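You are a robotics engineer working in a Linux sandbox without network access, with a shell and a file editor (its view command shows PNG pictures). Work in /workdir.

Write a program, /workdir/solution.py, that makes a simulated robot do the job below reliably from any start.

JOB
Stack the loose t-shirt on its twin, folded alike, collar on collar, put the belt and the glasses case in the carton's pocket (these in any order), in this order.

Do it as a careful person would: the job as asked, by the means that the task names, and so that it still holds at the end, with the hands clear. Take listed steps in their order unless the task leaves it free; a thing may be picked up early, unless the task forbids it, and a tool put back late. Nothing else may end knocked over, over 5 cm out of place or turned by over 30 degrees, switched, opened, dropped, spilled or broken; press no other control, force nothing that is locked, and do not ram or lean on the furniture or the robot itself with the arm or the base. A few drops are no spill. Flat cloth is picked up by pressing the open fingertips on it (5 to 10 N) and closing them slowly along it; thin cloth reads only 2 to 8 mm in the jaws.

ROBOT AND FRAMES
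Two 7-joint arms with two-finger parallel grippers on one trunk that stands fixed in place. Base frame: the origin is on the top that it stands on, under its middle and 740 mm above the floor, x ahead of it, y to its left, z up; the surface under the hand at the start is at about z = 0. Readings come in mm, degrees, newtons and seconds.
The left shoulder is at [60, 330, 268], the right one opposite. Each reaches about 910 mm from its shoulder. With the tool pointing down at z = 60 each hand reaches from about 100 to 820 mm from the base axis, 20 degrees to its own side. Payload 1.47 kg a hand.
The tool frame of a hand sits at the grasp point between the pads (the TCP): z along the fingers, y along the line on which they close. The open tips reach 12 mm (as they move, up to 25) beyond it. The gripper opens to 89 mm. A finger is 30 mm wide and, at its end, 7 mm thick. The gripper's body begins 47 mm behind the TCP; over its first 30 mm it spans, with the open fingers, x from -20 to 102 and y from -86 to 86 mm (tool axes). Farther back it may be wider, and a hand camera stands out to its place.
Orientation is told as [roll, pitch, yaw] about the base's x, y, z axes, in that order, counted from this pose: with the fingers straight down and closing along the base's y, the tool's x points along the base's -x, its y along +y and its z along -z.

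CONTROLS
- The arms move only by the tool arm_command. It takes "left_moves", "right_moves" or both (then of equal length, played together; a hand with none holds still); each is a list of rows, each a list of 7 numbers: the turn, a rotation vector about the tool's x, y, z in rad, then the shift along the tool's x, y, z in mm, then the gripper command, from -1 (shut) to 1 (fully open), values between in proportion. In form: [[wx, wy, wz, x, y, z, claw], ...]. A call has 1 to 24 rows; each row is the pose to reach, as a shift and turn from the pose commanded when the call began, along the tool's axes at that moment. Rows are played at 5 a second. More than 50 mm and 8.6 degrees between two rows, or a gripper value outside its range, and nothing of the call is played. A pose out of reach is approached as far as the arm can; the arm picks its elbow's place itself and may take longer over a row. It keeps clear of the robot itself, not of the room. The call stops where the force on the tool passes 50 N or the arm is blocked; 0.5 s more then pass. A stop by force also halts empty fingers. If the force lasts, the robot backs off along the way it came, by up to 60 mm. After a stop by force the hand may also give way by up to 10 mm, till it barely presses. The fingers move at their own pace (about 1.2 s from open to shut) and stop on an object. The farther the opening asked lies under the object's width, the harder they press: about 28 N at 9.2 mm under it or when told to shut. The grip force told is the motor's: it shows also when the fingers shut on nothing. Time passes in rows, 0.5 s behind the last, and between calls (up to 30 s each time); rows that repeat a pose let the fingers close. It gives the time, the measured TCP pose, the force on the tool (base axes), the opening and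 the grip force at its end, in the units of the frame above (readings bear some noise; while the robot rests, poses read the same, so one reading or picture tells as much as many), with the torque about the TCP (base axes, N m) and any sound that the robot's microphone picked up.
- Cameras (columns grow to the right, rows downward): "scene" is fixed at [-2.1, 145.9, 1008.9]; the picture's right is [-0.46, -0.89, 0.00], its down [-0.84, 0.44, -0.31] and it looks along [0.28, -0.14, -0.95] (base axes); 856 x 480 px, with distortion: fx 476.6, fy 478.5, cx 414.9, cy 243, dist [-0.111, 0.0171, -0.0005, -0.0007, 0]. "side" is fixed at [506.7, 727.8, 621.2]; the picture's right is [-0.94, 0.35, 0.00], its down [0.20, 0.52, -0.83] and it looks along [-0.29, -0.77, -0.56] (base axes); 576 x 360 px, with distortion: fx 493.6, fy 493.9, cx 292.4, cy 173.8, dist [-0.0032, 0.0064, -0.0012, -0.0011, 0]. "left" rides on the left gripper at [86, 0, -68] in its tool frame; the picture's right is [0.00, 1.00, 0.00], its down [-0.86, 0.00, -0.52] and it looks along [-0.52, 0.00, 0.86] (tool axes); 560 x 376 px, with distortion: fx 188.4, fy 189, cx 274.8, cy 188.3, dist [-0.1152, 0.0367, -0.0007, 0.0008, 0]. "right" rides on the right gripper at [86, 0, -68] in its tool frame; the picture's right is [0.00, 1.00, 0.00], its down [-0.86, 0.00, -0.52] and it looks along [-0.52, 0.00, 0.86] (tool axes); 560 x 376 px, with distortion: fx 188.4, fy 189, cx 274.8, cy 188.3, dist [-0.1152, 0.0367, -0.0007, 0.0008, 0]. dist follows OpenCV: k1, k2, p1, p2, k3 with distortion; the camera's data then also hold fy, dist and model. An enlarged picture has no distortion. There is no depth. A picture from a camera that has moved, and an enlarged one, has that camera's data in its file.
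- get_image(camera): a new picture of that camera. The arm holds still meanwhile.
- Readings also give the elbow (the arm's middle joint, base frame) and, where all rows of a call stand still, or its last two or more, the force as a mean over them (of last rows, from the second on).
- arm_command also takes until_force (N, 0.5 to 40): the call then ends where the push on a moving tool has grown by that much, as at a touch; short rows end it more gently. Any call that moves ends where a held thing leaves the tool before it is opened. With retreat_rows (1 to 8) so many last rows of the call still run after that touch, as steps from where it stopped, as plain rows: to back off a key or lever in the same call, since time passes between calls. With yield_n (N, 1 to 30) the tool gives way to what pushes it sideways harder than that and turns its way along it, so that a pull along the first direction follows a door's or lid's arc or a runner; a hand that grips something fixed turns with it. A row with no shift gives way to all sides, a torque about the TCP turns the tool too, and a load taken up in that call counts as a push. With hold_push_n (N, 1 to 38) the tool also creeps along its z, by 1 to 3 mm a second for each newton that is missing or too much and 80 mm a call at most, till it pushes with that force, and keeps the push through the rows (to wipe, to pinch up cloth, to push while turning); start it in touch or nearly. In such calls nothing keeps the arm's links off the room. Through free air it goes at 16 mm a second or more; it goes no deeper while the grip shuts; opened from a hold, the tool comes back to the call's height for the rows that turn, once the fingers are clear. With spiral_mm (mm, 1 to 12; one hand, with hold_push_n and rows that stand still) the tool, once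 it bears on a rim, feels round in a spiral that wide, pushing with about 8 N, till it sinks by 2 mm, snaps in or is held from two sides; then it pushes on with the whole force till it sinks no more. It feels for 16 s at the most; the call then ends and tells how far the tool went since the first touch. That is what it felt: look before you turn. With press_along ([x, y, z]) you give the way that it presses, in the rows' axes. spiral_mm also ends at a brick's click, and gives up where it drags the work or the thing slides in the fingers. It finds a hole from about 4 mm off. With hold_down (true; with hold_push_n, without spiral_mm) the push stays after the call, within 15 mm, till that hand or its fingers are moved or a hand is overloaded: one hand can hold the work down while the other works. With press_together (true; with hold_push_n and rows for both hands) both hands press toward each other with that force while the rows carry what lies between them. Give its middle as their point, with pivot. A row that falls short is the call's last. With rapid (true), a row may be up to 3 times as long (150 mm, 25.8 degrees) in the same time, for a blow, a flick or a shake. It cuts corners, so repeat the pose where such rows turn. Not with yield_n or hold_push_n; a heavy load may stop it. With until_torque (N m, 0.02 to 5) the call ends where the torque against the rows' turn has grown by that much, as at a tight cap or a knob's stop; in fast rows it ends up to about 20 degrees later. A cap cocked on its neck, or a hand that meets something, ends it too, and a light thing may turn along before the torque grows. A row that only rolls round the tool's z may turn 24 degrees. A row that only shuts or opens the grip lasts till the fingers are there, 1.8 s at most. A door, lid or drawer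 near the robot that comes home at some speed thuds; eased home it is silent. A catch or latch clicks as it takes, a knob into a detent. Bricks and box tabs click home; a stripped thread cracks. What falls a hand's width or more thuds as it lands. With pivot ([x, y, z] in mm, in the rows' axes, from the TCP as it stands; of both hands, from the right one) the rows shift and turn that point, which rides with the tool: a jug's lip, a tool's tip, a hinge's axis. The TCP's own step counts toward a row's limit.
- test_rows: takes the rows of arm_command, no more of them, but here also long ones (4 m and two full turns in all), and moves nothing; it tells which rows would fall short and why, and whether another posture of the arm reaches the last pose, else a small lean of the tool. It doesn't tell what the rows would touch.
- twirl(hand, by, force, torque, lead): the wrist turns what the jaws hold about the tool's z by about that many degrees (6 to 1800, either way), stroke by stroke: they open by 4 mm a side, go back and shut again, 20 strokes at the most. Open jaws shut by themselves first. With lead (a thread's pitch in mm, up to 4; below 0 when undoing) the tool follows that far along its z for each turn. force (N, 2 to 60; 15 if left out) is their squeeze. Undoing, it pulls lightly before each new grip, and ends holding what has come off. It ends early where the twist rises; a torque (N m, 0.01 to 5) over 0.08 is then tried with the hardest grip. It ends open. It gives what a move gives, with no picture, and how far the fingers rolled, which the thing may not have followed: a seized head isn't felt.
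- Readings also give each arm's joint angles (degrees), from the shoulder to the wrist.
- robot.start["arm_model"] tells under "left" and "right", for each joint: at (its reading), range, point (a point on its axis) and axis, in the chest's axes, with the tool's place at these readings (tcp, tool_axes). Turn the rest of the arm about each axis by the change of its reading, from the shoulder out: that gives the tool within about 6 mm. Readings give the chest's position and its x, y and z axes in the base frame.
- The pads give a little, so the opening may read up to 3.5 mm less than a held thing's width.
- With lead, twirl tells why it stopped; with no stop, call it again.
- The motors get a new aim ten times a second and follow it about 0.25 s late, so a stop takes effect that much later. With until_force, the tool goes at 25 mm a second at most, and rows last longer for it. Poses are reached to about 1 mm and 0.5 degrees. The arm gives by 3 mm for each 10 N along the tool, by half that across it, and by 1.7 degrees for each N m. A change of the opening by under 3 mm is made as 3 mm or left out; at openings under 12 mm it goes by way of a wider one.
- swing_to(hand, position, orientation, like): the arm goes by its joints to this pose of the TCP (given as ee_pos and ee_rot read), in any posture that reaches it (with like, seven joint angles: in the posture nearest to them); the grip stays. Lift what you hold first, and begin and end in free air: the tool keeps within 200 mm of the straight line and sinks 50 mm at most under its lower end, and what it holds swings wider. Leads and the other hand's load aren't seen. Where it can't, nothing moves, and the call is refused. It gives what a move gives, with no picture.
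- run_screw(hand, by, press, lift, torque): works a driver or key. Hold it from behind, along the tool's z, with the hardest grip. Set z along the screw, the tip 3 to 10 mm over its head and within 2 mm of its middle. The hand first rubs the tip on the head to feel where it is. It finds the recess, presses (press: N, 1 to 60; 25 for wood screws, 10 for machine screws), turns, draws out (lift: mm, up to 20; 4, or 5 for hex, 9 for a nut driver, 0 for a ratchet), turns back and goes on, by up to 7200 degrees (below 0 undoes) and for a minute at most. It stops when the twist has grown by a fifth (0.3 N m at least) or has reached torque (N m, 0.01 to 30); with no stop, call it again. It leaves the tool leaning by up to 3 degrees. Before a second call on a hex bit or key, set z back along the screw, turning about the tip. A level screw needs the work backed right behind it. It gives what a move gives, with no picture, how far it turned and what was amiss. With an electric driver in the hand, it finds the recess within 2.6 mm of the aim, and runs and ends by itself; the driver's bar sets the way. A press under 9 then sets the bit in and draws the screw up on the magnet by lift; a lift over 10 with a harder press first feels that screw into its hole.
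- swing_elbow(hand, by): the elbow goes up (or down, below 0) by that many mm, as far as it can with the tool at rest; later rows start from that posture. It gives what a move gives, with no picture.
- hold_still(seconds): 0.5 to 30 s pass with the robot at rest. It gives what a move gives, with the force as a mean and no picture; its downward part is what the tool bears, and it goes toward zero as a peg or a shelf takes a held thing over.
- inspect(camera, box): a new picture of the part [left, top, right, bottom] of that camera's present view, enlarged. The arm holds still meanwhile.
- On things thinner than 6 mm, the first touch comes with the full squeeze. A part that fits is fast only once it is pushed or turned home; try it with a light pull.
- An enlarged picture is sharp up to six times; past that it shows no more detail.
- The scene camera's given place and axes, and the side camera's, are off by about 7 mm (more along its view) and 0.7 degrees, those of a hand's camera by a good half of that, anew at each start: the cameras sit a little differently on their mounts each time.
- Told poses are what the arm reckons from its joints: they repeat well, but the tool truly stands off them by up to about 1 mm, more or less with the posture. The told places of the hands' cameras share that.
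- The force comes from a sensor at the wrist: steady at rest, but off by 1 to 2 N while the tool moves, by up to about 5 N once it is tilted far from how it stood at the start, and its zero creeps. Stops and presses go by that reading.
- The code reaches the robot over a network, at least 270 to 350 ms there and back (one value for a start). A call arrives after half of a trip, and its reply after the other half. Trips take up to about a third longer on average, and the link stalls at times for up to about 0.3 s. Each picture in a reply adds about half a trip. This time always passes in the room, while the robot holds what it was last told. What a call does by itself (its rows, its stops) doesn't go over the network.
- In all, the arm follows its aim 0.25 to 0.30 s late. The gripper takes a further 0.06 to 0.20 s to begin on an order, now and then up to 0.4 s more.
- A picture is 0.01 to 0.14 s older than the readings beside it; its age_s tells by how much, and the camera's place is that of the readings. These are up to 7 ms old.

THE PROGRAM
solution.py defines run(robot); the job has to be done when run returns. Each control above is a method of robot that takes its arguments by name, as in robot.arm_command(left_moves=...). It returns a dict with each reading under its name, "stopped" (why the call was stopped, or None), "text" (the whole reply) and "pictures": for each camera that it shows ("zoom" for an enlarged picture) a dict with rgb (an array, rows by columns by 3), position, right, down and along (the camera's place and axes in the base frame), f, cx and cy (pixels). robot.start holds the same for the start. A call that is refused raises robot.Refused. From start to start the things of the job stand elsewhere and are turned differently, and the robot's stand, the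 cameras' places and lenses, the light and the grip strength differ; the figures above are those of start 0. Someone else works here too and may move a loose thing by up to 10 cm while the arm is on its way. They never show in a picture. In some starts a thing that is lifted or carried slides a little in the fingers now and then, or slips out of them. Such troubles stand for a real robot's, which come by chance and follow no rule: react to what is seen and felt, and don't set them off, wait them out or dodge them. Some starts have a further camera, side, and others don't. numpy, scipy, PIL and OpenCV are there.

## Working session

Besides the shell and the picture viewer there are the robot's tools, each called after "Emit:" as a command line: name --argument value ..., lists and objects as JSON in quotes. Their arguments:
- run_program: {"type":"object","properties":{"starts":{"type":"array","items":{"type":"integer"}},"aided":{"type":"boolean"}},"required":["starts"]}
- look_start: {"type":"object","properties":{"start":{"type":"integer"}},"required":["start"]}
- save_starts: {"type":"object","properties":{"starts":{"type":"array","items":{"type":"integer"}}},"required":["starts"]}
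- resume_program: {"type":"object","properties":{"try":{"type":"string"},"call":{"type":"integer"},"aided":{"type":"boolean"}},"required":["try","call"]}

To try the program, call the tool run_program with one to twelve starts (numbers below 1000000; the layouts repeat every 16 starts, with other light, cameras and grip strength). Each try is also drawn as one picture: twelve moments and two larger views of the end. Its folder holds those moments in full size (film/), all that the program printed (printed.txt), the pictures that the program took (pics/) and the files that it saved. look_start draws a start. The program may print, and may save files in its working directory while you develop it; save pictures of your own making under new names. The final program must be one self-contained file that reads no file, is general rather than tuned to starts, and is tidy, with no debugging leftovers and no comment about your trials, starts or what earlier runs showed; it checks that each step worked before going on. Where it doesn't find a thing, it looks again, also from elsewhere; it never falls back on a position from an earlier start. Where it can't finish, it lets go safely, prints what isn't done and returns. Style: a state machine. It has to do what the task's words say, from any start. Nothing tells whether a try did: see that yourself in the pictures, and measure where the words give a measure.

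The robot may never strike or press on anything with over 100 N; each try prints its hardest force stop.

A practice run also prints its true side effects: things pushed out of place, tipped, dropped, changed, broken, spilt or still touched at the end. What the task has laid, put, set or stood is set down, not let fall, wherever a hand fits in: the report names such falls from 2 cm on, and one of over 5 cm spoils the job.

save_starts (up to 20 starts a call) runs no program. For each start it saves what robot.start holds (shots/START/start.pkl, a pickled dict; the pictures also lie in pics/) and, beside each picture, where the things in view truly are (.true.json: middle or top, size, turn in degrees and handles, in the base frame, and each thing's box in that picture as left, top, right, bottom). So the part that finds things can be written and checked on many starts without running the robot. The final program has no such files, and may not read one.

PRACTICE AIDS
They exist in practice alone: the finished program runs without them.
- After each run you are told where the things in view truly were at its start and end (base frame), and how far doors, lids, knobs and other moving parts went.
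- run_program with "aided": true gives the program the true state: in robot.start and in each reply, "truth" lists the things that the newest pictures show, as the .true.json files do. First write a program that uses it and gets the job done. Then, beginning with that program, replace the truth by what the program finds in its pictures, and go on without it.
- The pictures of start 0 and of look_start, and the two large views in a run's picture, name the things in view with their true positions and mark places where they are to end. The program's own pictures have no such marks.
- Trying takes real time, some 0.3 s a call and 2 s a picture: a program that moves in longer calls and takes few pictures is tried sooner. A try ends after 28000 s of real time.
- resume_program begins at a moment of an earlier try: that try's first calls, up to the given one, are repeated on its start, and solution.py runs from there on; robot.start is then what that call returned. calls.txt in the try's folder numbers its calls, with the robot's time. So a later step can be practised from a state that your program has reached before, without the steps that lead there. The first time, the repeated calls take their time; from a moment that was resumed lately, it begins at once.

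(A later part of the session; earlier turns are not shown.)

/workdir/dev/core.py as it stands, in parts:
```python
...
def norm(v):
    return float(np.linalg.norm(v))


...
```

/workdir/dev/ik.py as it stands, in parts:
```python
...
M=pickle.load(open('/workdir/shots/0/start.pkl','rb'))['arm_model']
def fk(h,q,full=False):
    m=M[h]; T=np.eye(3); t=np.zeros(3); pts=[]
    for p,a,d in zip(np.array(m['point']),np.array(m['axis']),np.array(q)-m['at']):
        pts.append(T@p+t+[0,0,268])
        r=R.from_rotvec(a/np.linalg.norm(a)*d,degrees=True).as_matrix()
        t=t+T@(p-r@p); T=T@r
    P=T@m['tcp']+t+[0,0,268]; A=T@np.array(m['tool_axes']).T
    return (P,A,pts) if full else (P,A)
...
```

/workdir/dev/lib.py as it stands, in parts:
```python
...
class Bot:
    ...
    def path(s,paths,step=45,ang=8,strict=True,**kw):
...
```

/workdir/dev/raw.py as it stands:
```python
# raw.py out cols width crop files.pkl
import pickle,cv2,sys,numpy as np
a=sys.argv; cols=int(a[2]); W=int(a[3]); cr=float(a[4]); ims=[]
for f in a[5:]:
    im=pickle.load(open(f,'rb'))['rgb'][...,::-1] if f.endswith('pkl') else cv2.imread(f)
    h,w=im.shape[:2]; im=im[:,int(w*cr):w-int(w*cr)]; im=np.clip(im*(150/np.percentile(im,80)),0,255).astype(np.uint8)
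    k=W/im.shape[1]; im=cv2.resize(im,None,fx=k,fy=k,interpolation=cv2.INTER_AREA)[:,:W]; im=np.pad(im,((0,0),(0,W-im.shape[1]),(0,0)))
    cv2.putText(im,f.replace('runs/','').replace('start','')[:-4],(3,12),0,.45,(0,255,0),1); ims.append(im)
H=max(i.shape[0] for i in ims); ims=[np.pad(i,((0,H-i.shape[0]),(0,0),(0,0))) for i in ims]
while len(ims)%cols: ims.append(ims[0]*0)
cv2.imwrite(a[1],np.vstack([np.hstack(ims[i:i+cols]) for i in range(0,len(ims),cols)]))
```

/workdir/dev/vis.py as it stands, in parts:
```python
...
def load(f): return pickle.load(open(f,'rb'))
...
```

View /workdir/v/a.png

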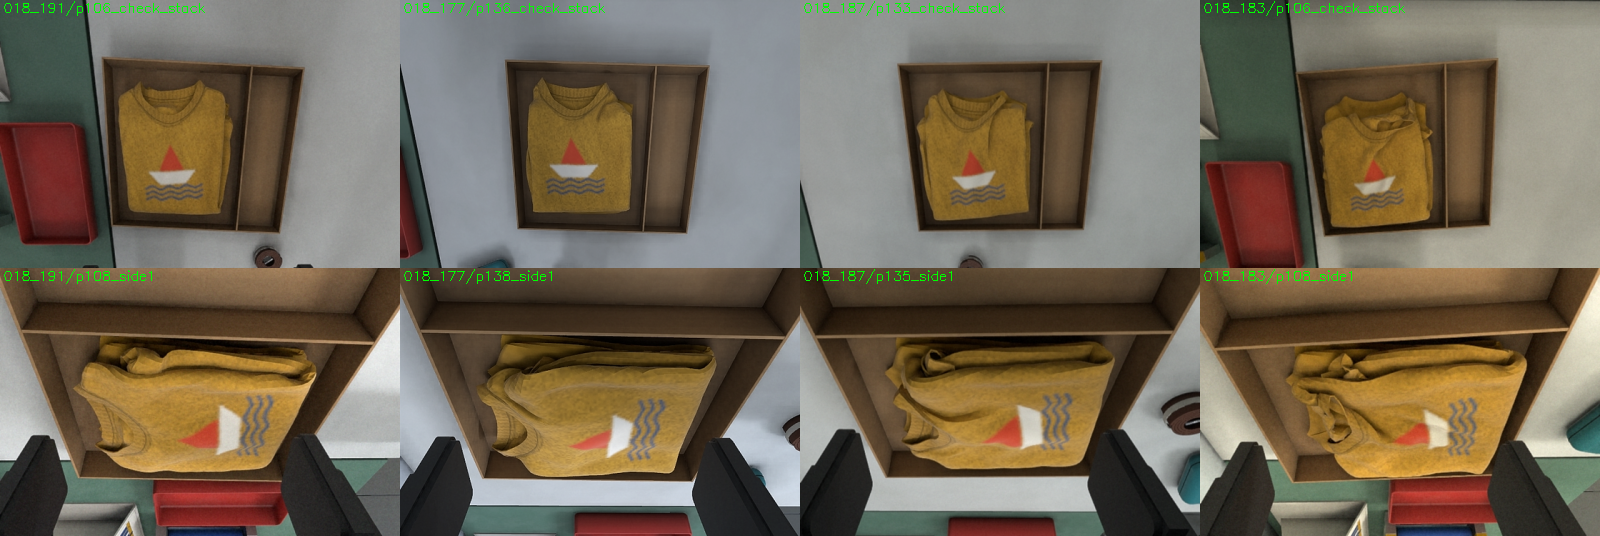

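View /workdir/v/b.png

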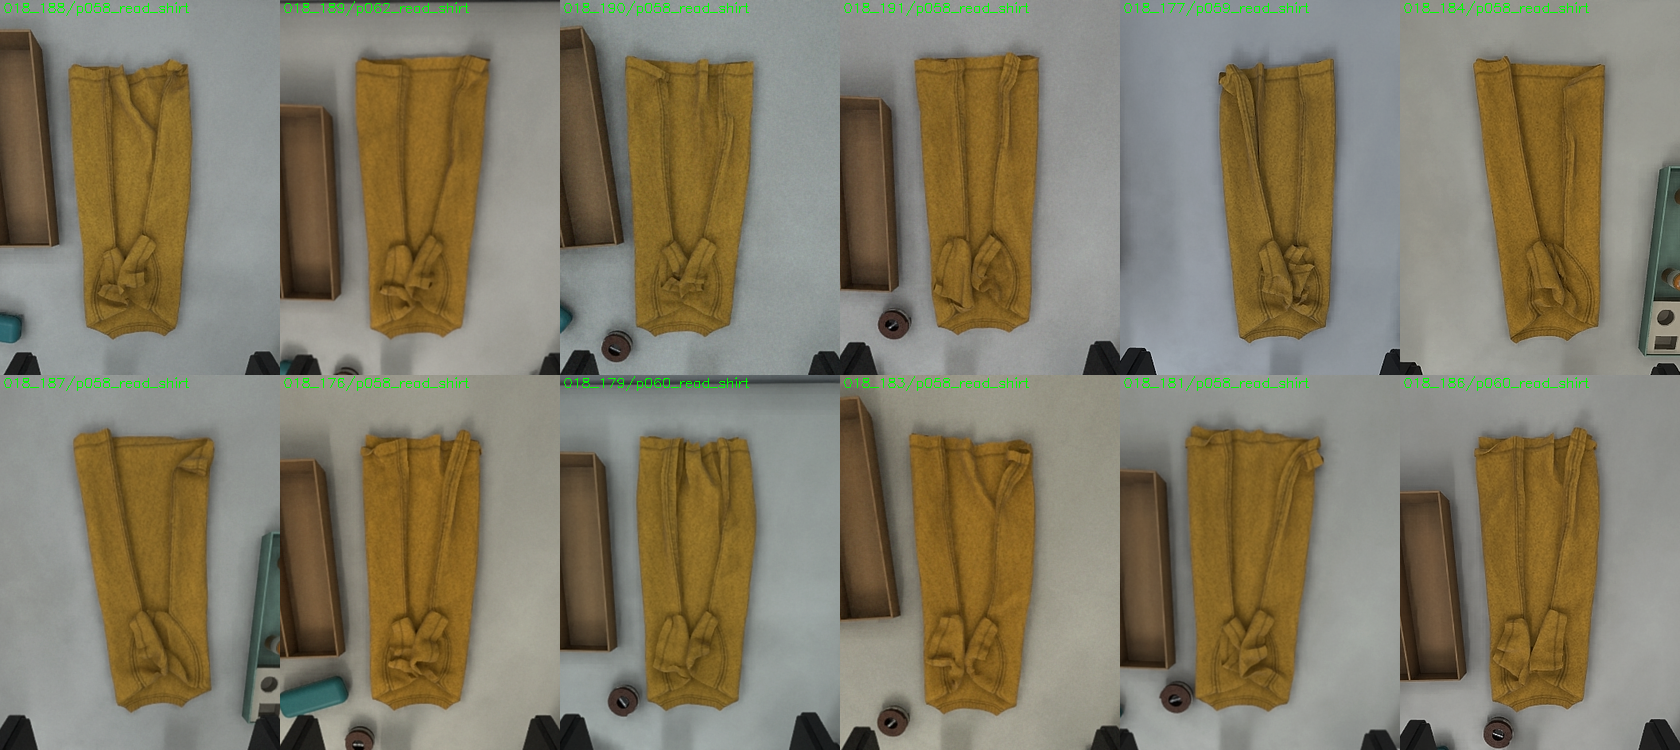

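```bash
cd /workdir && python3 - <<'E'
import pickle,numpy as np,json,glob
for f in ['runs/018_start191/p106_check_stack.pkl','runs/018_start177/p136_check_stack.pkl','runs/018_start187/p133_check_stack.pkl','runs/018_start183/p106_check_stack.pkl']:
    for t in pickle.load(open(f,'rb'))['truth']:
        if 'shirt' in t['name']: print({k:v for k,v in t.items() if k not in('box','boxes','own_corners')})
    print()
for s in range(16):
    T={}
    for f in glob.glob(f'shots/{s}/**/*.true.json',recursive=True):
        d=json.load(open(f)); d=d if isinstance(d,list) else d.get('things',d)
        for t in d: T[t['name']]=t
    print(s,[(k[:6],np.round(t.get('centre',[0,0])[:2]).astype(int).tolist(),int(t.get('yaw',0))) for k,t in T.items() if k.startswith(('belt','glass','carton'))])
E
```

```text
{'name': 'yellow t-shirt', 'centre': [430.0, 277.0, 38.0], 'corners': [[331.0, 193.0, 33.0], [531.0, 192.0, 32.0], [532.0, 368.0, 28.0], [336.0, 367.0, 30.0]], 'top_z': 60.0, 'lies_open': 0.27, 'neck': [541.0, 284.0, 26.0]}
{'name': 'folded yellow t-shirt', 'centre': [438.0, 275.0, 14.0], 'size': [189.0, 229.0, 21.0], 'yaw': -94.0, 'tilt': 0, 'foot_top_z': [4.0, 25.0]}

{'name': 'yellow t-shirt', 'centre': [460.0, 305.0, 39.0], 'corners': [[370.0, 211.0, 38.0], [583.0, 257.0, 23.0], [590.0, 363.0, 29.0], [366.0, 394.0, 37.0]], 'top_z': 60.0, 'lies_open': 0.27, 'neck': [574.0, 312.0, 26.0]}
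{'name': 'folded yellow t-shirt', 'centre': [465.0, 303.0, 14.0], 'size': [189.0, 229.0, 21.0], 'yaw': -92.0, 'tilt': 0, 'foot_top_z': [4.0, 25.0]}

{'name': 'yellow t-shirt', 'centre': [403.0, 358.0, 37.0], 'corners': [[319.0, 259.0, 45.0], [495.0, 275.0, 37.0], [506.0, 437.0, 34.0], [300.0, 442.0, 37.0]], 'top_z': 61.0, 'lies_open': 0.27, 'neck': [505.0, 361.0, 26.0]}
{'name': 'folded yellow t-shirt', 'centre': [416.0, 357.0, 14.0], 'size': [189.0, 229.0, 21.0], 'yaw': -89.0, 'tilt': 0, 'foot_top_z': [4.0, 25.0]}

{'name': 'yellow t-shirt', 'centre': [471.0, 282.0, 36.0], 'corners': [[385.0, 183.0, 39.0], [595.0, 219.0, 34.0], [546.0, 369.0, 35.0], [369.0, 369.0, 35.0]], 'top_z': 66.0, 'lies_open': 0.27, 'neck': [565.0, 270.0, 38.0]}
{'name': 'folded yellow t-shirt', 'centre': [495.0, 275.0, 14.0], 'size': [189.0, 229.0, 21.0], 'yaw': -87.0, 'tilt': 0, 'foot_top_z': [4.0, 25.0]}

0 [('belt', [129, 42], -114), ('carton', [0, 0], -88), ('glasse', [225, 121], 17)]
1 [('belt', [192, 356], -164), ('carton', [0, 0], -92), ('glasse', [210, 522], 22)]
2 [('belt', [243, 125], -174), ('carton', [0, 0], -90), ('glasse', [176, 239], 157)]
3 [('belt', [217, 68], 11), ('carton', [0, 0], -91), ('glasse', [80, 150], -31)]
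4 [('belt', [139, 177], -34), ('carton', [0, 0], -92), ('glasse', [231, 173], 179)]
5 [('belt', [227, 73], -96), ('carton', [0, 0], -92), ('glasse', [173, 235], 42)]
6 [('belt', [187, 109], -90), ('carton', [0, 0], -89), ('glasse', [186, 244], -31)]
7 [('belt', [176, 89], 110), ('carton', [0, 0], -86), ('glasse', [225, 294], 164)]
8 [('belt', [141, 600], 0), ('carton', [0, 0], -91), ('glasse', [180, 440], -99)]
9 [('belt', [193, 66], -146), ('carton', [0, 0], -90), ('glasse', [60, 162], -151)]
10 [('belt', [158, 17], 46), ('carton', [0, 0], -89), ('glasse', [89, 174], 16)]
11 [('belt', [178, 378], -170), ('carton', [0, 0], -89), ('glasse', [78, 536], -162)]
12 [('belt', [89, 180], -5), ('carton', [0, 0], -90), ('glasse', [231, 212], 170)]
13 [('belt', [101, 72], -163), ('carton', [0, 0], -92), ('glasse', [88, 187], -106)]
14 [('belt', [172, 134], -139), ('carton', [0, 0], -86), ('glasse', [257, 268], -42)]
15 [('belt', [221, 90], 105), ('carton', [0, 0], -93), ('glasse', [89, 192], 180)]
```

```bash
cd /workdir && python3 - <<'E'
import sys; sys.path.insert(0,'dev')
from ik import *
np.set_printoptions(precision=0,suppress=True)
C=[('right',[-5,60,43,65,-25,88,122],743,59),('right',[-10,40,38,84,-15,82,119],688,102),('right',[-2,60,36,62,-21,89,117],741,36),('right',[-136,-72,123,49,55,102,91],741,44),('left',[-136,-69,126,56,53,100,92],744,38),('right',[-5,55,36,69,-19,86,119],741,85),('right',[-10,43,41,84,-17,82,122],690,82),('right',[-5,58,39,68,-22,86,121],741,60),('left',[19,62,14,51,-1,85,120],743,0),('left',[22,54,15,54,-1,91,124],688,0)]
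for h,q,w,F in C:
    P,A,pts=fk(h,q,True)
    z=A[:,2]; lean=np.degrees(np.arcsin(-z[0]))
    print(h,w,F,'P',P,'z',np.round(z*100),'j6',pts[5],'j7',pts[6],'d7',round((P-pts[6])@z),'d6',round((P-pts[5])@z),'gap7',round(w-pts[6][0]),'gap6',round(w-pts[5][0]))
print(M['left']['range'])
E
```

```text
right 743 59 P [ 597. -110.   62.] z [-40.   1. -92.] j6 [ 638. -155.  313.] j7 [ 657. -112.  199.] d7 150 d6 247 gap7 86 gap6 105
right 688 102 P [ 565. -144.  130.] z [-34.   0. -94.] j6 [ 587. -182.  384.] j7 [ 616. -145.  270.] d7 150 d6 247 gap7 72 gap6 101
right 741 36 P [ 604. -128.   54.] z [-42.  -1. -91.] j6 [ 647. -163.  306.] j7 [ 667. -127.  190.] d7 150 d6 247 gap7 74 gap6 94
right 741 44 P [611. -75.  54.] z [-39.  -1. -92.] j6 [637. -76. 311.] j7 [670. -72. 193.] d7 150 d6 247 gap7 71 gap6 104
left 744 38 P [603.  95.  48.] z [-42.  -3. -91.] j6 [638. 102. 304.] j7 [666.  99. 184.] d7 150 d6 247 gap7 78 gap6 106
right 741 85 P [ 596. -138.   67.] z [-40.   1. -91.] j6 [ 635. -177.  320.] j7 [ 657. -139.  204.] d7 150 d6 247 gap7 84 gap6 106
right 690 82 P [ 555. -125.  114.] z [-37.   0. -93.] j6 [ 586. -166.  367.] j7 [ 610. -125.  253.] d7 150 d6 247 gap7 80 gap6 104
right 741 60 P [ 593. -124.   53.] z [-41.   0. -91.] j6 [ 635. -165.  305.] j7 [ 655. -125.  190.] d7 150 d6 247 gap7 86 gap6 106
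left 743 0 P [607.  19.  51.] z [-35.  -4. -94.] j6 [630.  65. 304.] j7 [659.  25. 191.] d7 150 d6 247 gap7 84 gap6 113
left 688 0 P [571.  -8. 120.] z [-36.   0. -93.] j6 [600.  33. 373.] j7 [624.  -8. 260.] d7 150 d6 247 gap7 64 gap6 88
[[-175.0, 175.0], [-116.0, 118.0], [-175.0, 175.0], [-3.0, 181.0], [-175.0, 175.0], [-95.0, 178.0], [-175.0, 175.0]]
```

```bash
cd /workdir && python3 - <<'E'
import pickle,numpy as np,glob,os
for d in sorted(glob.glob('runs/01[458]_start*')):
    last={}; ev=[]
    for f in sorted(glob.glob(d+'/p*.pkl')):
        try: T=pickle.load(open(f,'rb')).get('truth') or []
        except Exception as e: continue
        for t in T:
            c=t.get('centre') or t.get('top') or t.get('middle')
            if c is None or 'neck' in t and 'spread' in ''.join(ev): continue
            n=t['name']; c=np.array(c[:2])
            if n in last and np.linalg.norm(c-last[n])>8 and not ('neck' in t and int(os.path.basename(f)[1:4])>18) and 'check_pocket' not in f: ev.append(f"{n[:10]}@{os.path.basename(f)[1:-4]}:{np.round(c-last[n]).astype(int).tolist()}")
            last[n]=c
    print(d[5:],ev[:6])
E
```

```text
014_start128 ['little bot@003_survey:[132, -4]', 'little bot@003_survey:[0, -64]', 'soap@003_survey:[0, -80]', 'little bot@003_survey:[0, -64]', 'little bot@005_survey:[-132, 132]', 'little bot@005_survey:[132, -4]']
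014_start129 ['little bot@003_survey:[0, 64]', 'soap@003_survey:[0, 80]', 'little bot@003_survey:[-132, 68]', 'little bot@003_survey:[132, -4]', 'little bot@005_survey:[0, -128]', 'soap@005_survey:[0, -80]']
014_start130 ['little bot@003_survey:[132, -4]', 'little bot@003_survey:[0, -64]', 'soap@003_survey:[0, -80]', 'little bot@003_survey:[0, -64]', 'little bot@005_survey:[-132, 132]', 'little bot@005_survey:[132, -4]']
014_start131 ['little bot@003_survey:[0, -64]', 'little bot@003_survey:[-132, 68]', 'soap@003_survey:[0, -80]', 'little bot@003_survey:[132, -132]', 'little bot@005_survey:[0, 128]', 'soap@005_survey:[0, 80]']
014_start132 ['little bot@003_survey:[132, -4]', 'little bot@003_survey:[0, -64]', 'soap@003_survey:[0, -80]', 'little bot@003_survey:[0, -64]', 'little bot@005_survey:[-132, 132]', 'little bot@005_survey:[132, -4]']
014_start133 ['little bot@003_survey:[132, -4]', 'little bot@003_survey:[0, -64]', 'soap@003_survey:[0, -80]', 'little bot@003_survey:[0, -64]', 'little bot@005_survey:[-132, 132]', 'little bot@005_survey:[132, -4]']
014_start134 ['little bot@003_survey:[132, -4]', 'little bot@003_survey:[0, -64]', 'soap@003_survey:[0, -80]', 'little bot@003_survey:[0, -64]', 'little bot@005_survey:[-132, 132]', 'little bot@005_survey:[132, -4]']
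014_start135 ['little bot@003_survey:[132, -4]', 'little bot@003_survey:[0, -64]', 'soap@003_survey:[0, -80]', 'little bot@003_survey:[0, -64]', 'little bot@005_survey:[-132, 132]', 'little bot@005_survey:[132, -4]']
014_start136 ['little bot@003_survey:[0, 64]', 'soap@003_survey:[0, 80]', 'little bot@003_survey:[-132, 68]', 'little bot@003_survey:[132, -4]', 'little bot@005_survey:[0, -128]', 'soap@005_survey:[0, -80]']
014_start137 ['little bot@003_survey:[132, -4]', 'little bot@003_survey:[0, -64]', 'soap@003_survey:[0, -80]', 'little bot@003_survey:[0, -64]', 'little bot@005_survey:[-132, 132]', 'little bot@005_survey:[132, -4]']
014_start138 ['little bot@003_survey:[132, -4]', 'little bot@003_survey:[0, -64]', 'soap@003_survey:[0, -80]', 'little bot@003_survey:[0, -64]', 'little bot@005_survey:[-132, 132]', 'little bot@005_survey:[132, -4]']
014_start139 ['little bot@003_survey:[0, 64]', 'soap@003_survey:[0, 80]', 'little bot@003_survey:[-132, 68]', 'little bot@003_survey:[132, -4]', 'little bot@005_survey:[0, -128]', 'soap@005_survey:[0, -80]']
015_start161 ['little bot@003_survey:[0, 64]', 'soap@003_survey:[0, 80]', 'little bot@003_survey:[-132, 68]', 'little bot@003_survey:[132, -4]', 'little bot@005_survey:[0, -128]', 'soap@005_survey:[0, -80]']
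015_start162 ['little bot@003_survey:[132, -4]', 'little bot@003_survey:[0, -64]', 'soap@003_survey:[0, -80]', 'little bot@003_survey:[0, -64]', 'little bot@005_survey:[-132, 132]', 'little bot@005_survey:[132, -4]']
015_start164 ['little bot@003_survey:[132, -4]', 'little bot@003_survey:[0, -64]', 'soap@003_survey:[0, -80]', 'little bot@003_survey:[0, -64]', 'little bot@005_survey:[-132, 132]', 'little bot@005_survey:[132, -4]']
015_start166 ['little bot@003_survey:[132, -4]', 'little bot@003_survey:[0, -64]', 'soap@003_survey:[0, -80]', 'little bot@003_survey:[0, -64]', 'little bot@005_survey:[-132, 132]', 'little bot@005_survey:[132, -4]']
015_start167 ['little bot@003_survey:[132, -4]', 'little bot@003_survey:[0, -64]', 'soap@003_survey:[0, -80]', 'little bot@003_survey:[0, -64]', 'little bot@005_survey:[-132, 132]', 'little bot@005_survey:[132, -4]']
015_start168 ['little bot@003_survey:[0, 64]', 'soap@003_survey:[0, 80]', 'little bot@003_survey:[-132, 68]', 'little bot@003_survey:[132, -4]', 'little bot@005_survey:[0, -128]', 'soap@005_survey:[0, -80]']
015_start169 ['little bot@003_survey:[132, -4]', 'little bot@003_survey:[0, -64]', 'soap@003_survey:[0, -80]', 'little bot@003_survey:[0, -64]', 'little bot@005_survey:[-132, 132]', 'little bot@005_survey:[132, -4]']
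015_start171 ['little bot@003_survey:[0, 64]', 'soap@003_survey:[0, 80]', 'little bot@003_survey:[-132, 68]', 'little bot@003_survey:[132, -4]', 'little bot@005_survey:[0, -128]', 'soap@005_survey:[0, -80]']
015_start172 ['little bot@003_survey:[132, -4]', 'little bot@003_survey:[0, -64]', 'soap@003_survey:[0, -80]', 'little bot@003_survey:[0, -64]', 'little bot@005_survey:[-132, 132]', 'little bot@005_survey:[132, -4]']
015_start173 ['little bot@003_survey:[0, -64]', 'little bot@003_survey:[-132, 68]', 'soap@003_survey:[0, -80]', 'little bot@003_survey:[132, -132]', 'little bot@005_survey:[0, 128]', 'soap@005_survey:[0, 80]']
015_start174 ['little bot@003_survey:[132, -4]', 'little bot@003_survey:[0, -64]', 'soap@003_survey:[0, -80]', 'little bot@003_survey:[0, -64]', 'little bot@005_survey:[-132, 132]', 'soap@005_survey:[0, 80]']
015_start175 ['little bot@003_survey:[132, -4]', 'little bot@003_survey:[0, -64]', 'soap@003_survey:[0, -80]', 'little bot@003_survey:[0, -64]', 'little bot@005_survey:[-132, 132]', 'little bot@005_survey:[132, -4]']
018_start176 ['little bot@003_survey:[132, -4]', 'little bot@003_survey:[0, -64]', 'soap@003_survey:[0, -80]', 'little bot@003_survey:[0, -64]', 'little bot@005_survey:[-132, 132]', 'little bot@005_survey:[132, -4]']
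018_start177 ['little bot@003_survey:[0, 64]', 'soap@003_survey:[0, 80]', 'little bot@003_survey:[-132, 68]', 'little bot@003_survey:[132, -4]', 'little bot@005_survey:[0, -128]', 'soap@005_survey:[0, -80]']
018_start179 ['little bot@003_survey:[0, -64]', 'little bot@003_survey:[-132, 68]', 'soap@003_survey:[0, -80]', 'little bot@003_survey:[132, -132]', 'little bot@005_survey:[0, 128]', 'soap@005_survey:[0, 80]']
018_start181 ['little bot@003_survey:[132, -4]', 'little bot@003_survey:[0, -64]', 'soap@003_survey:[0, -80]', 'little bot@003_survey:[0, -64]', 'little bot@005_survey:[-132, 132]', 'little bot@005_survey:[132, -4]']
018_start183 ['little bot@003_survey:[132, -4]', 'little bot@003_survey:[0, -64]', 'soap@003_survey:[0, -80]', 'little bot@003_survey:[0, -64]', 'little bot@005_survey:[-132, 132]', 'little bot@005_survey:[132, -4]']
018_start184 ['little bot@003_survey:[0, 64]', 'soap@003_survey:[0, 80]', 'little bot@003_survey:[-132, 68]', 'little bot@003_survey:[132, -4]', 'little bot@005_survey:[0, -128]', 'soap@005_survey:[0, -80]']
018_start186 ['little bot@003_survey:[132, -4]', 'little bot@003_survey:[0, -64]', 'soap@003_survey:[0, -80]', 'little bot@003_survey:[0, -64]', 'little bot@005_survey:[-132, 132]', 'little bot@005_survey:[132, -4]']
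018_start187 ['little bot@003_survey:[0, 64]', 'soap@003_survey:[0, 80]', 'little bot@003_survey:[-132, 68]', 'little bot@003_survey:[132, -4]', 'little bot@005_survey:[0, -128]', 'soap@005_survey:[0, -80]']
018_start188 ['little bot@003_survey:[132, -4]', 'little bot@003_survey:[0, -64]', 'soap@003_survey:[0, -80]', 'little bot@003_survey:[0, -64]', 'little bot@005_survey:[-132, 132]', 'little bot@005_survey:[132, -4]']
018_start189 ['little bot@003_survey:[0, -64]', 'little bot@003_survey:[-132, 68]', 'soap@003_survey:[0, -80]', 'little bot@003_survey:[132, -132]', 'little bot@005_survey:[0, 128]', 'soap@005_survey:[0, 80]']
018_start190 ['little bot@003_survey:[132, -4]', 'little bot@003_survey:[0, -64]', 'soap@003_survey:[0, -80]', 'little bot@003_survey:[0, -64]', 'little bot@005_survey:[-132, 132]', 'soap@005_survey:[0, 80]']
018_start191 ['little bot@003_survey:[132, -4]', 'little bot@003_survey:[0, -64]', 'soap@003_survey:[0, -80]', 'little bot@003_survey:[0, -64]', 'little bot@005_survey:[-132, 132]', 'little bot@005_survey:[132, -4]']
```

```bash
cd /workdir && python3 - <<'E'
import pickle,numpy as np,glob,os
for d in sorted(glob.glob('runs/01[458]_start*')):
    last={}; ev=[]
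    for f in sorted(glob.glob(d+'/p*.pkl')):
        try: T=pickle.load(open(f,'rb')).get('truth') or []
        except Exception as e: continue
        for t in T:
            c=t.get('centre'); n=t['name']
            if c is None or not n.startswith(('belt','glasses','yellow','folded')): continue
            c=np.array(c[:2])
            if n in last and np.linalg.norm(c-last[n])>8 and not ('neck' in t and int(os.path.basename(f)[1:4])>18) and 'check_pocket' not in f: ev.append(f"{n[:6]}@{os.path.basename(f)[1:-4]}:{np.round(c-last[n]).astype(int).tolist()}")
            last[n]=c
    if ev: print(d[5:],ev[:4])
E
```

```text
014_start129 ['folded@077_fetch_carton:[-4, -155]', 'folded@126_return_carton:[10, 156]']
018_start177 ['folded@098_fetch_carton:[-1, -166]', 'folded@146_return_carton:[1, 166]']
018_start187 ['folded@095_fetch_carton:[1, -222]', 'folded@143_return_carton:[-1, 222]']
```

```bash
cd /workdir && sed 's/hardest press of base.*so far: [0-9]* N//; s/stops so far: [0-9]*//' runs/018_start190/log.txt | sed -n '/== fold_in_half/,$p' | cut -c1-420 | head -34; echo; sed 's/hardest press of base.*so far: [0-9]* N//; s/stops so far: [0-9]*//' runs/018_start191/log.txt | sed -n '/== fetch_carton/,/== pat/p' | cut -c1-250
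```

```text
== fold_in_half
59 arm_c t=167 l[232,129,172] F[0,0,0] o39.8 j[22,-44,26,160,20,62,122] r[232,-116,176] F[0,0,0] o40.6 j[-16,-69,55,154,50,86,96]
60 arm_c t=169 l[232,69,33] F[0,0,0] o39.8 j[12,-6,47,161,12,24,139] r[232,-57,38] F[0,0,0] o40.6 j[-24,-64,89,152,76,68,96]
61 push t=172 l[248,67,31] F[-1,0,3] o5.5 j[9,-3,47,159,4,23,142] r[246,-57,30] F[0,0,3] o5.5 j[-29,-64,91,151,78,66,94] the right forearm leant on something, up to 52 N   stopped in row 12 (right hand): the arm was blocked (forearm on the robot's body); the commanded pose is now the measured one
62 arm_c t=177 l[596,57,52] F[0,0,0] o4.7 j[13,61,22,54,-9,89,119] r[594,-68,52] F[0,0,0] o4.7 j[-132,-71,120,55,58,102,92]  
63 arm_c t=180 l[623,57,56] F[0,0,0] o28.1 j[12,61,21,54,-9,84,118] r[608,-70,54] F[0,0,0] o28.1 j[-131,-70,119,59,60,98,89] the right wrist leant on something, up to 37 N   stopped in row 5 (right hand): the arm was blocked (hand on something outside); the commanded pose is now the measured one
TROUBLE a move ended early (stopped in row 5 (right hand): the arm was blocked (hand on something outside); the commanded pose is now the measured one)
64 arm_c t=182 l[620,58,193] F[0,0,-1] o28.1 j[12,48,22,53,-6,92,118]  
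65 swing t=186 l[380,441,326] F[0,0,0] o28.1 j[-18,-27,-1,127,0,80,-19]  
66 arm_c t=187 r[608,-70,193] F[0,0,0] o27.7 j[-134,-61,116,48,57,111,94]  
67 swing t=191 r[381,-470,326] F[0,0,0] o28.1 j[-22,-25,-1,125,0,80,-23]  
== read_shirt
68 arm_c t=195 l[415,-6,391] F[0,0,0] o87.8 j[-10,-10,53,100,-2,75,43]  
69 pic p069_read_shirt [[[607,25,13],[618,-63,11],[558,-26,11],[542,42,18]],[586,2,39],[[431,-97,15],[619,-100,13],[626,83,6],[434,86,10]],67]
shirt packet [629.0, -6.0] 0.0 L 198.0 W 192.0 A 36116.0 True False [[95, 94], [95, 95], [93, 96]]
70 swing t=198 l[415,-7,392] F[0,0,0] o87.8 j[38,-6,10,100,-10,76,50]  
== fetch_carton
71 arm_c t=201 l[428,280,392] F[0,0,0] o87.8 j[28,-33,-13,123,-12,75,18]  
72 pic p072_fetch_carton []
== stack
beyond hem [-2.0, 2.5]
73 arm_c t=207 l[589,118,175] F[0,0,0] o61.2 j[26,22,-5,98,2,61,110] r[588,-128,175] F[0,0,0] o62.0 j[-3,23,28,98,-12,61,119]  
74 arm_c t=209 l[588,58,41] F[0,0,0] o61.2 j[32,37,-5,97,4,46,114] r[588,-68,41] F[0,0,0] o62.0 j[6,39,24,98,-21,48,129]  
75 push t=213 l[567,56,33] F[3,2,23] o12.1 j[33,34,-6,104,5,41,116] r[566,-65,32] F[3,0,23] o12.5 j[6,36,24,104,-21,42,131]  
76 arm_c t=216 l[456,58,284] F[0,0,0] o11.3 j[39,0,-5,107,0,72,124] r[457,-68,285] F[0,0,0] o12.1 j[2,-1,31,108,0,72,123]  
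TROUBLE a move ended early (out of reach)
77 swing t=219 l[480,187,304] F[2,5,2] o0.0 j[24,-7,-5,113,0,74,87]   stopped (left hand): the held thing left the tool; the commanded pose is now the measured one
78 swing t=223 r[380,-470,325] F[0,0,0] o11.3 j[-22,-25,-2,125,-1,80,-23]  
79 swing t=226 l[380,440,325] F[0,0,0] o0.0 j[-18,-27,-1,127,0,81,-19]  
== read_shirt
80 arm_c t=230 l[415,-5,391] F[0,0,0] o88.5 j[-10,-10,52,100,-2,75,43]  
81 pic p081_read_shirt [[[314,-391,123],[377,-466,300],[341,-469,276],[327,-452,109]],[316,-462,301],[[366,-530,170],[434,-481,182],[310,-388,144],[256,-482,183]],350]
82 arm_c t=234 l[435,330,393] F[0,0,0] o88.5 j[-12,-32,9,123,6,73,-5]  
83 pic p083_read_shirt [[[314,-390,124],[377,-466,300],[341,-469,276],[327,-452,109]],[316,-462,301],[[366,-530,170],[434,-481,182],[310,-388,145],[256,-482,183]],350]

== fetch_carton
71 arm_c t=191 l[371,232,393] F[0,0,1] o88.5 j[40,-41,-12,128,-15,80,32]  
72 pic p072_fetch_carton []
== stack
beyond hem [-2.8, 6.1]
73 arm_c t=196 l[589,60,175] F[0,0,0] o54.0 j[34,27,-8,90,4,63,117] r[595,-187,176] F[0,0,0] o53.7 j[-6,20,24,102,-9,60,109]  
74 arm_c t=198 l[589,0,41] F[0,0,1] o54.0 j[38,43,-8,88,7,50,121] r[595,-127,41] F[0,0,0] o53.7 j[1,36,22,103,-18,45,120]  
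75 push t=201 l[567,-2,35] F[3,1,11] o7.2 j[40,40,-8,94,7,46,122] r[572,-127,33] F[3,-1,12] o8.1 j[2,33,22,109,-18,41,121]  
76 arm_c t=205 l[462,-6,291] F[0,0,0] o6.3 j[48,9,-8,96,1,75,132] r[468,-132,290] F[0,0,-1] o7.2 j[-2,-6,27,112,3,73,111]  
77 arm_c t=210 l[298,344,290] F[0,0,0] o6.3 j[32,-53,-23,144,-18,88,106] r[291,218,290] F[0,0,-1] o7.2 j[36,30,45,74,-21,84,172]  
78 arm_c t=213 l[489,335,64] F[0,-1,2] o6.3 j[36,31,-41,111,18,72,73] r[480,205,66] F[0,0,0] o7.2 j[27,66,40,52,-17,75,146]  
79 arm_c t=216 l[542,332,145] F[0,0,1] o39.6 j[32,33,-40,92,16,87,75] r[531,199,145] F[0,0,0] o39.9 j[22,60,43,53,-18,71,144]  
80 arm_c t=219 l[473,395,247] F[0,0,0] o39.6 j[40,-15,-45,125,-12,67,88] r[466,149,247] F[0,0,0] o39.9 j[24,38,41,69,-24,82,155]  
== check_stack
81 arm_c t=224 l[371,232,387] F[0,0,0] o87.9 j[59,-46,-22,128,-26,83,42] r[380,-470,320] F[0,0,0] o39.9 j[-18,-25,-5,126,-2,79,-21]  
82 pic p082_check_stack [[[506,299,35],[489,224,31],[441,256,37],[470,300,41]],[539,281,26],[[330,194,50],[531,194,43],[534,363,35],[335,367,30]],65]
stack over [[6.2, 3.3], [-6.5, 6.0]] sail [5.0, 8.0] 873 0.9
== pat
```

```bash
cd /workdir && for st in fold_first_side fold_second_side; do L=""; for s in 188 189 190 191 177 184 187 176 179 183 181 186; do n=$(grep -B3 "== $st" runs/018_start$s/log.txt | grep " pic " | head -1 | awk '{print $3}'); L="$L runs/018_start$s/$n.pkl"; done; python3 dev/raw.py v/$st.png 6 300 0.2 $L; done; grep -h "^shirt heap" runs/018_start*/log.txt | awk '$7>380' | cut -c1-150
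```

```text
shirt heap [612.2, -112.7] 19.1 L 429.7 W 320.9 A 135699.5 False True [[160, 153], [160, 162], [184, 169]]
shirt heap [611.6, 6.1] -0.7 L 430.2 W 321.0 A 136851.0 False True [[159, 158], [161, 160], [183, 171]]
shirt heap [607.8, -109.1] 19.0 L 426.7 W 321.7 A 132519.0 False True [[160, 153], [160, 161], [182, 162]]
shirt heap [609.9, -110.3] 19.9 L 422.3 W 325.6 A 133626.5 False True [[162, 154], [155, 164], [192, 174]]
shirt heap [608.2, -107.4] 19.0 L 432.0 W 318.5 A 133547.5 False True [[153, 157], [161, 159], [169, 161]]
shirt heap [609.4, 57.6] -11.0 L 429.4 W 321.5 A 135535.5 False True [[160, 157], [162, 161], [185, 155]]
shirt heap [607.6, -106.6] 18.3 L 424.8 W 318.4 A 133179.5 False True [[157, 154], [157, 160], [179, 170]]
shirt heap [606.6, 56.9] -11.3 L 426.1 W 318.8 A 132219.0 False True [[159, 155], [158, 159], [182, 161]]
shirt heap [612.7, -105.1] 19.5 L 426.5 W 323.1 A 131143.0 False True [[161, 151], [158, 164], [183, 165]]
shirt heap [609.4, -108.5] 19.5 L 426.5 W 322.3 A 135025.5 False True [[161, 155], [159, 161], [178, 169]]
shirt heap [613.1, -84.6] 14.0 L 429.2 W 322.3 A 136680.5 False True [[159, 156], [162, 161], [182, 167]]
shirt heap [610.3, -107.2] 19.2 L 431.0 W 320.1 A 135339.5 False True [[158, 155], [161, 160], [185, 161]]
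```

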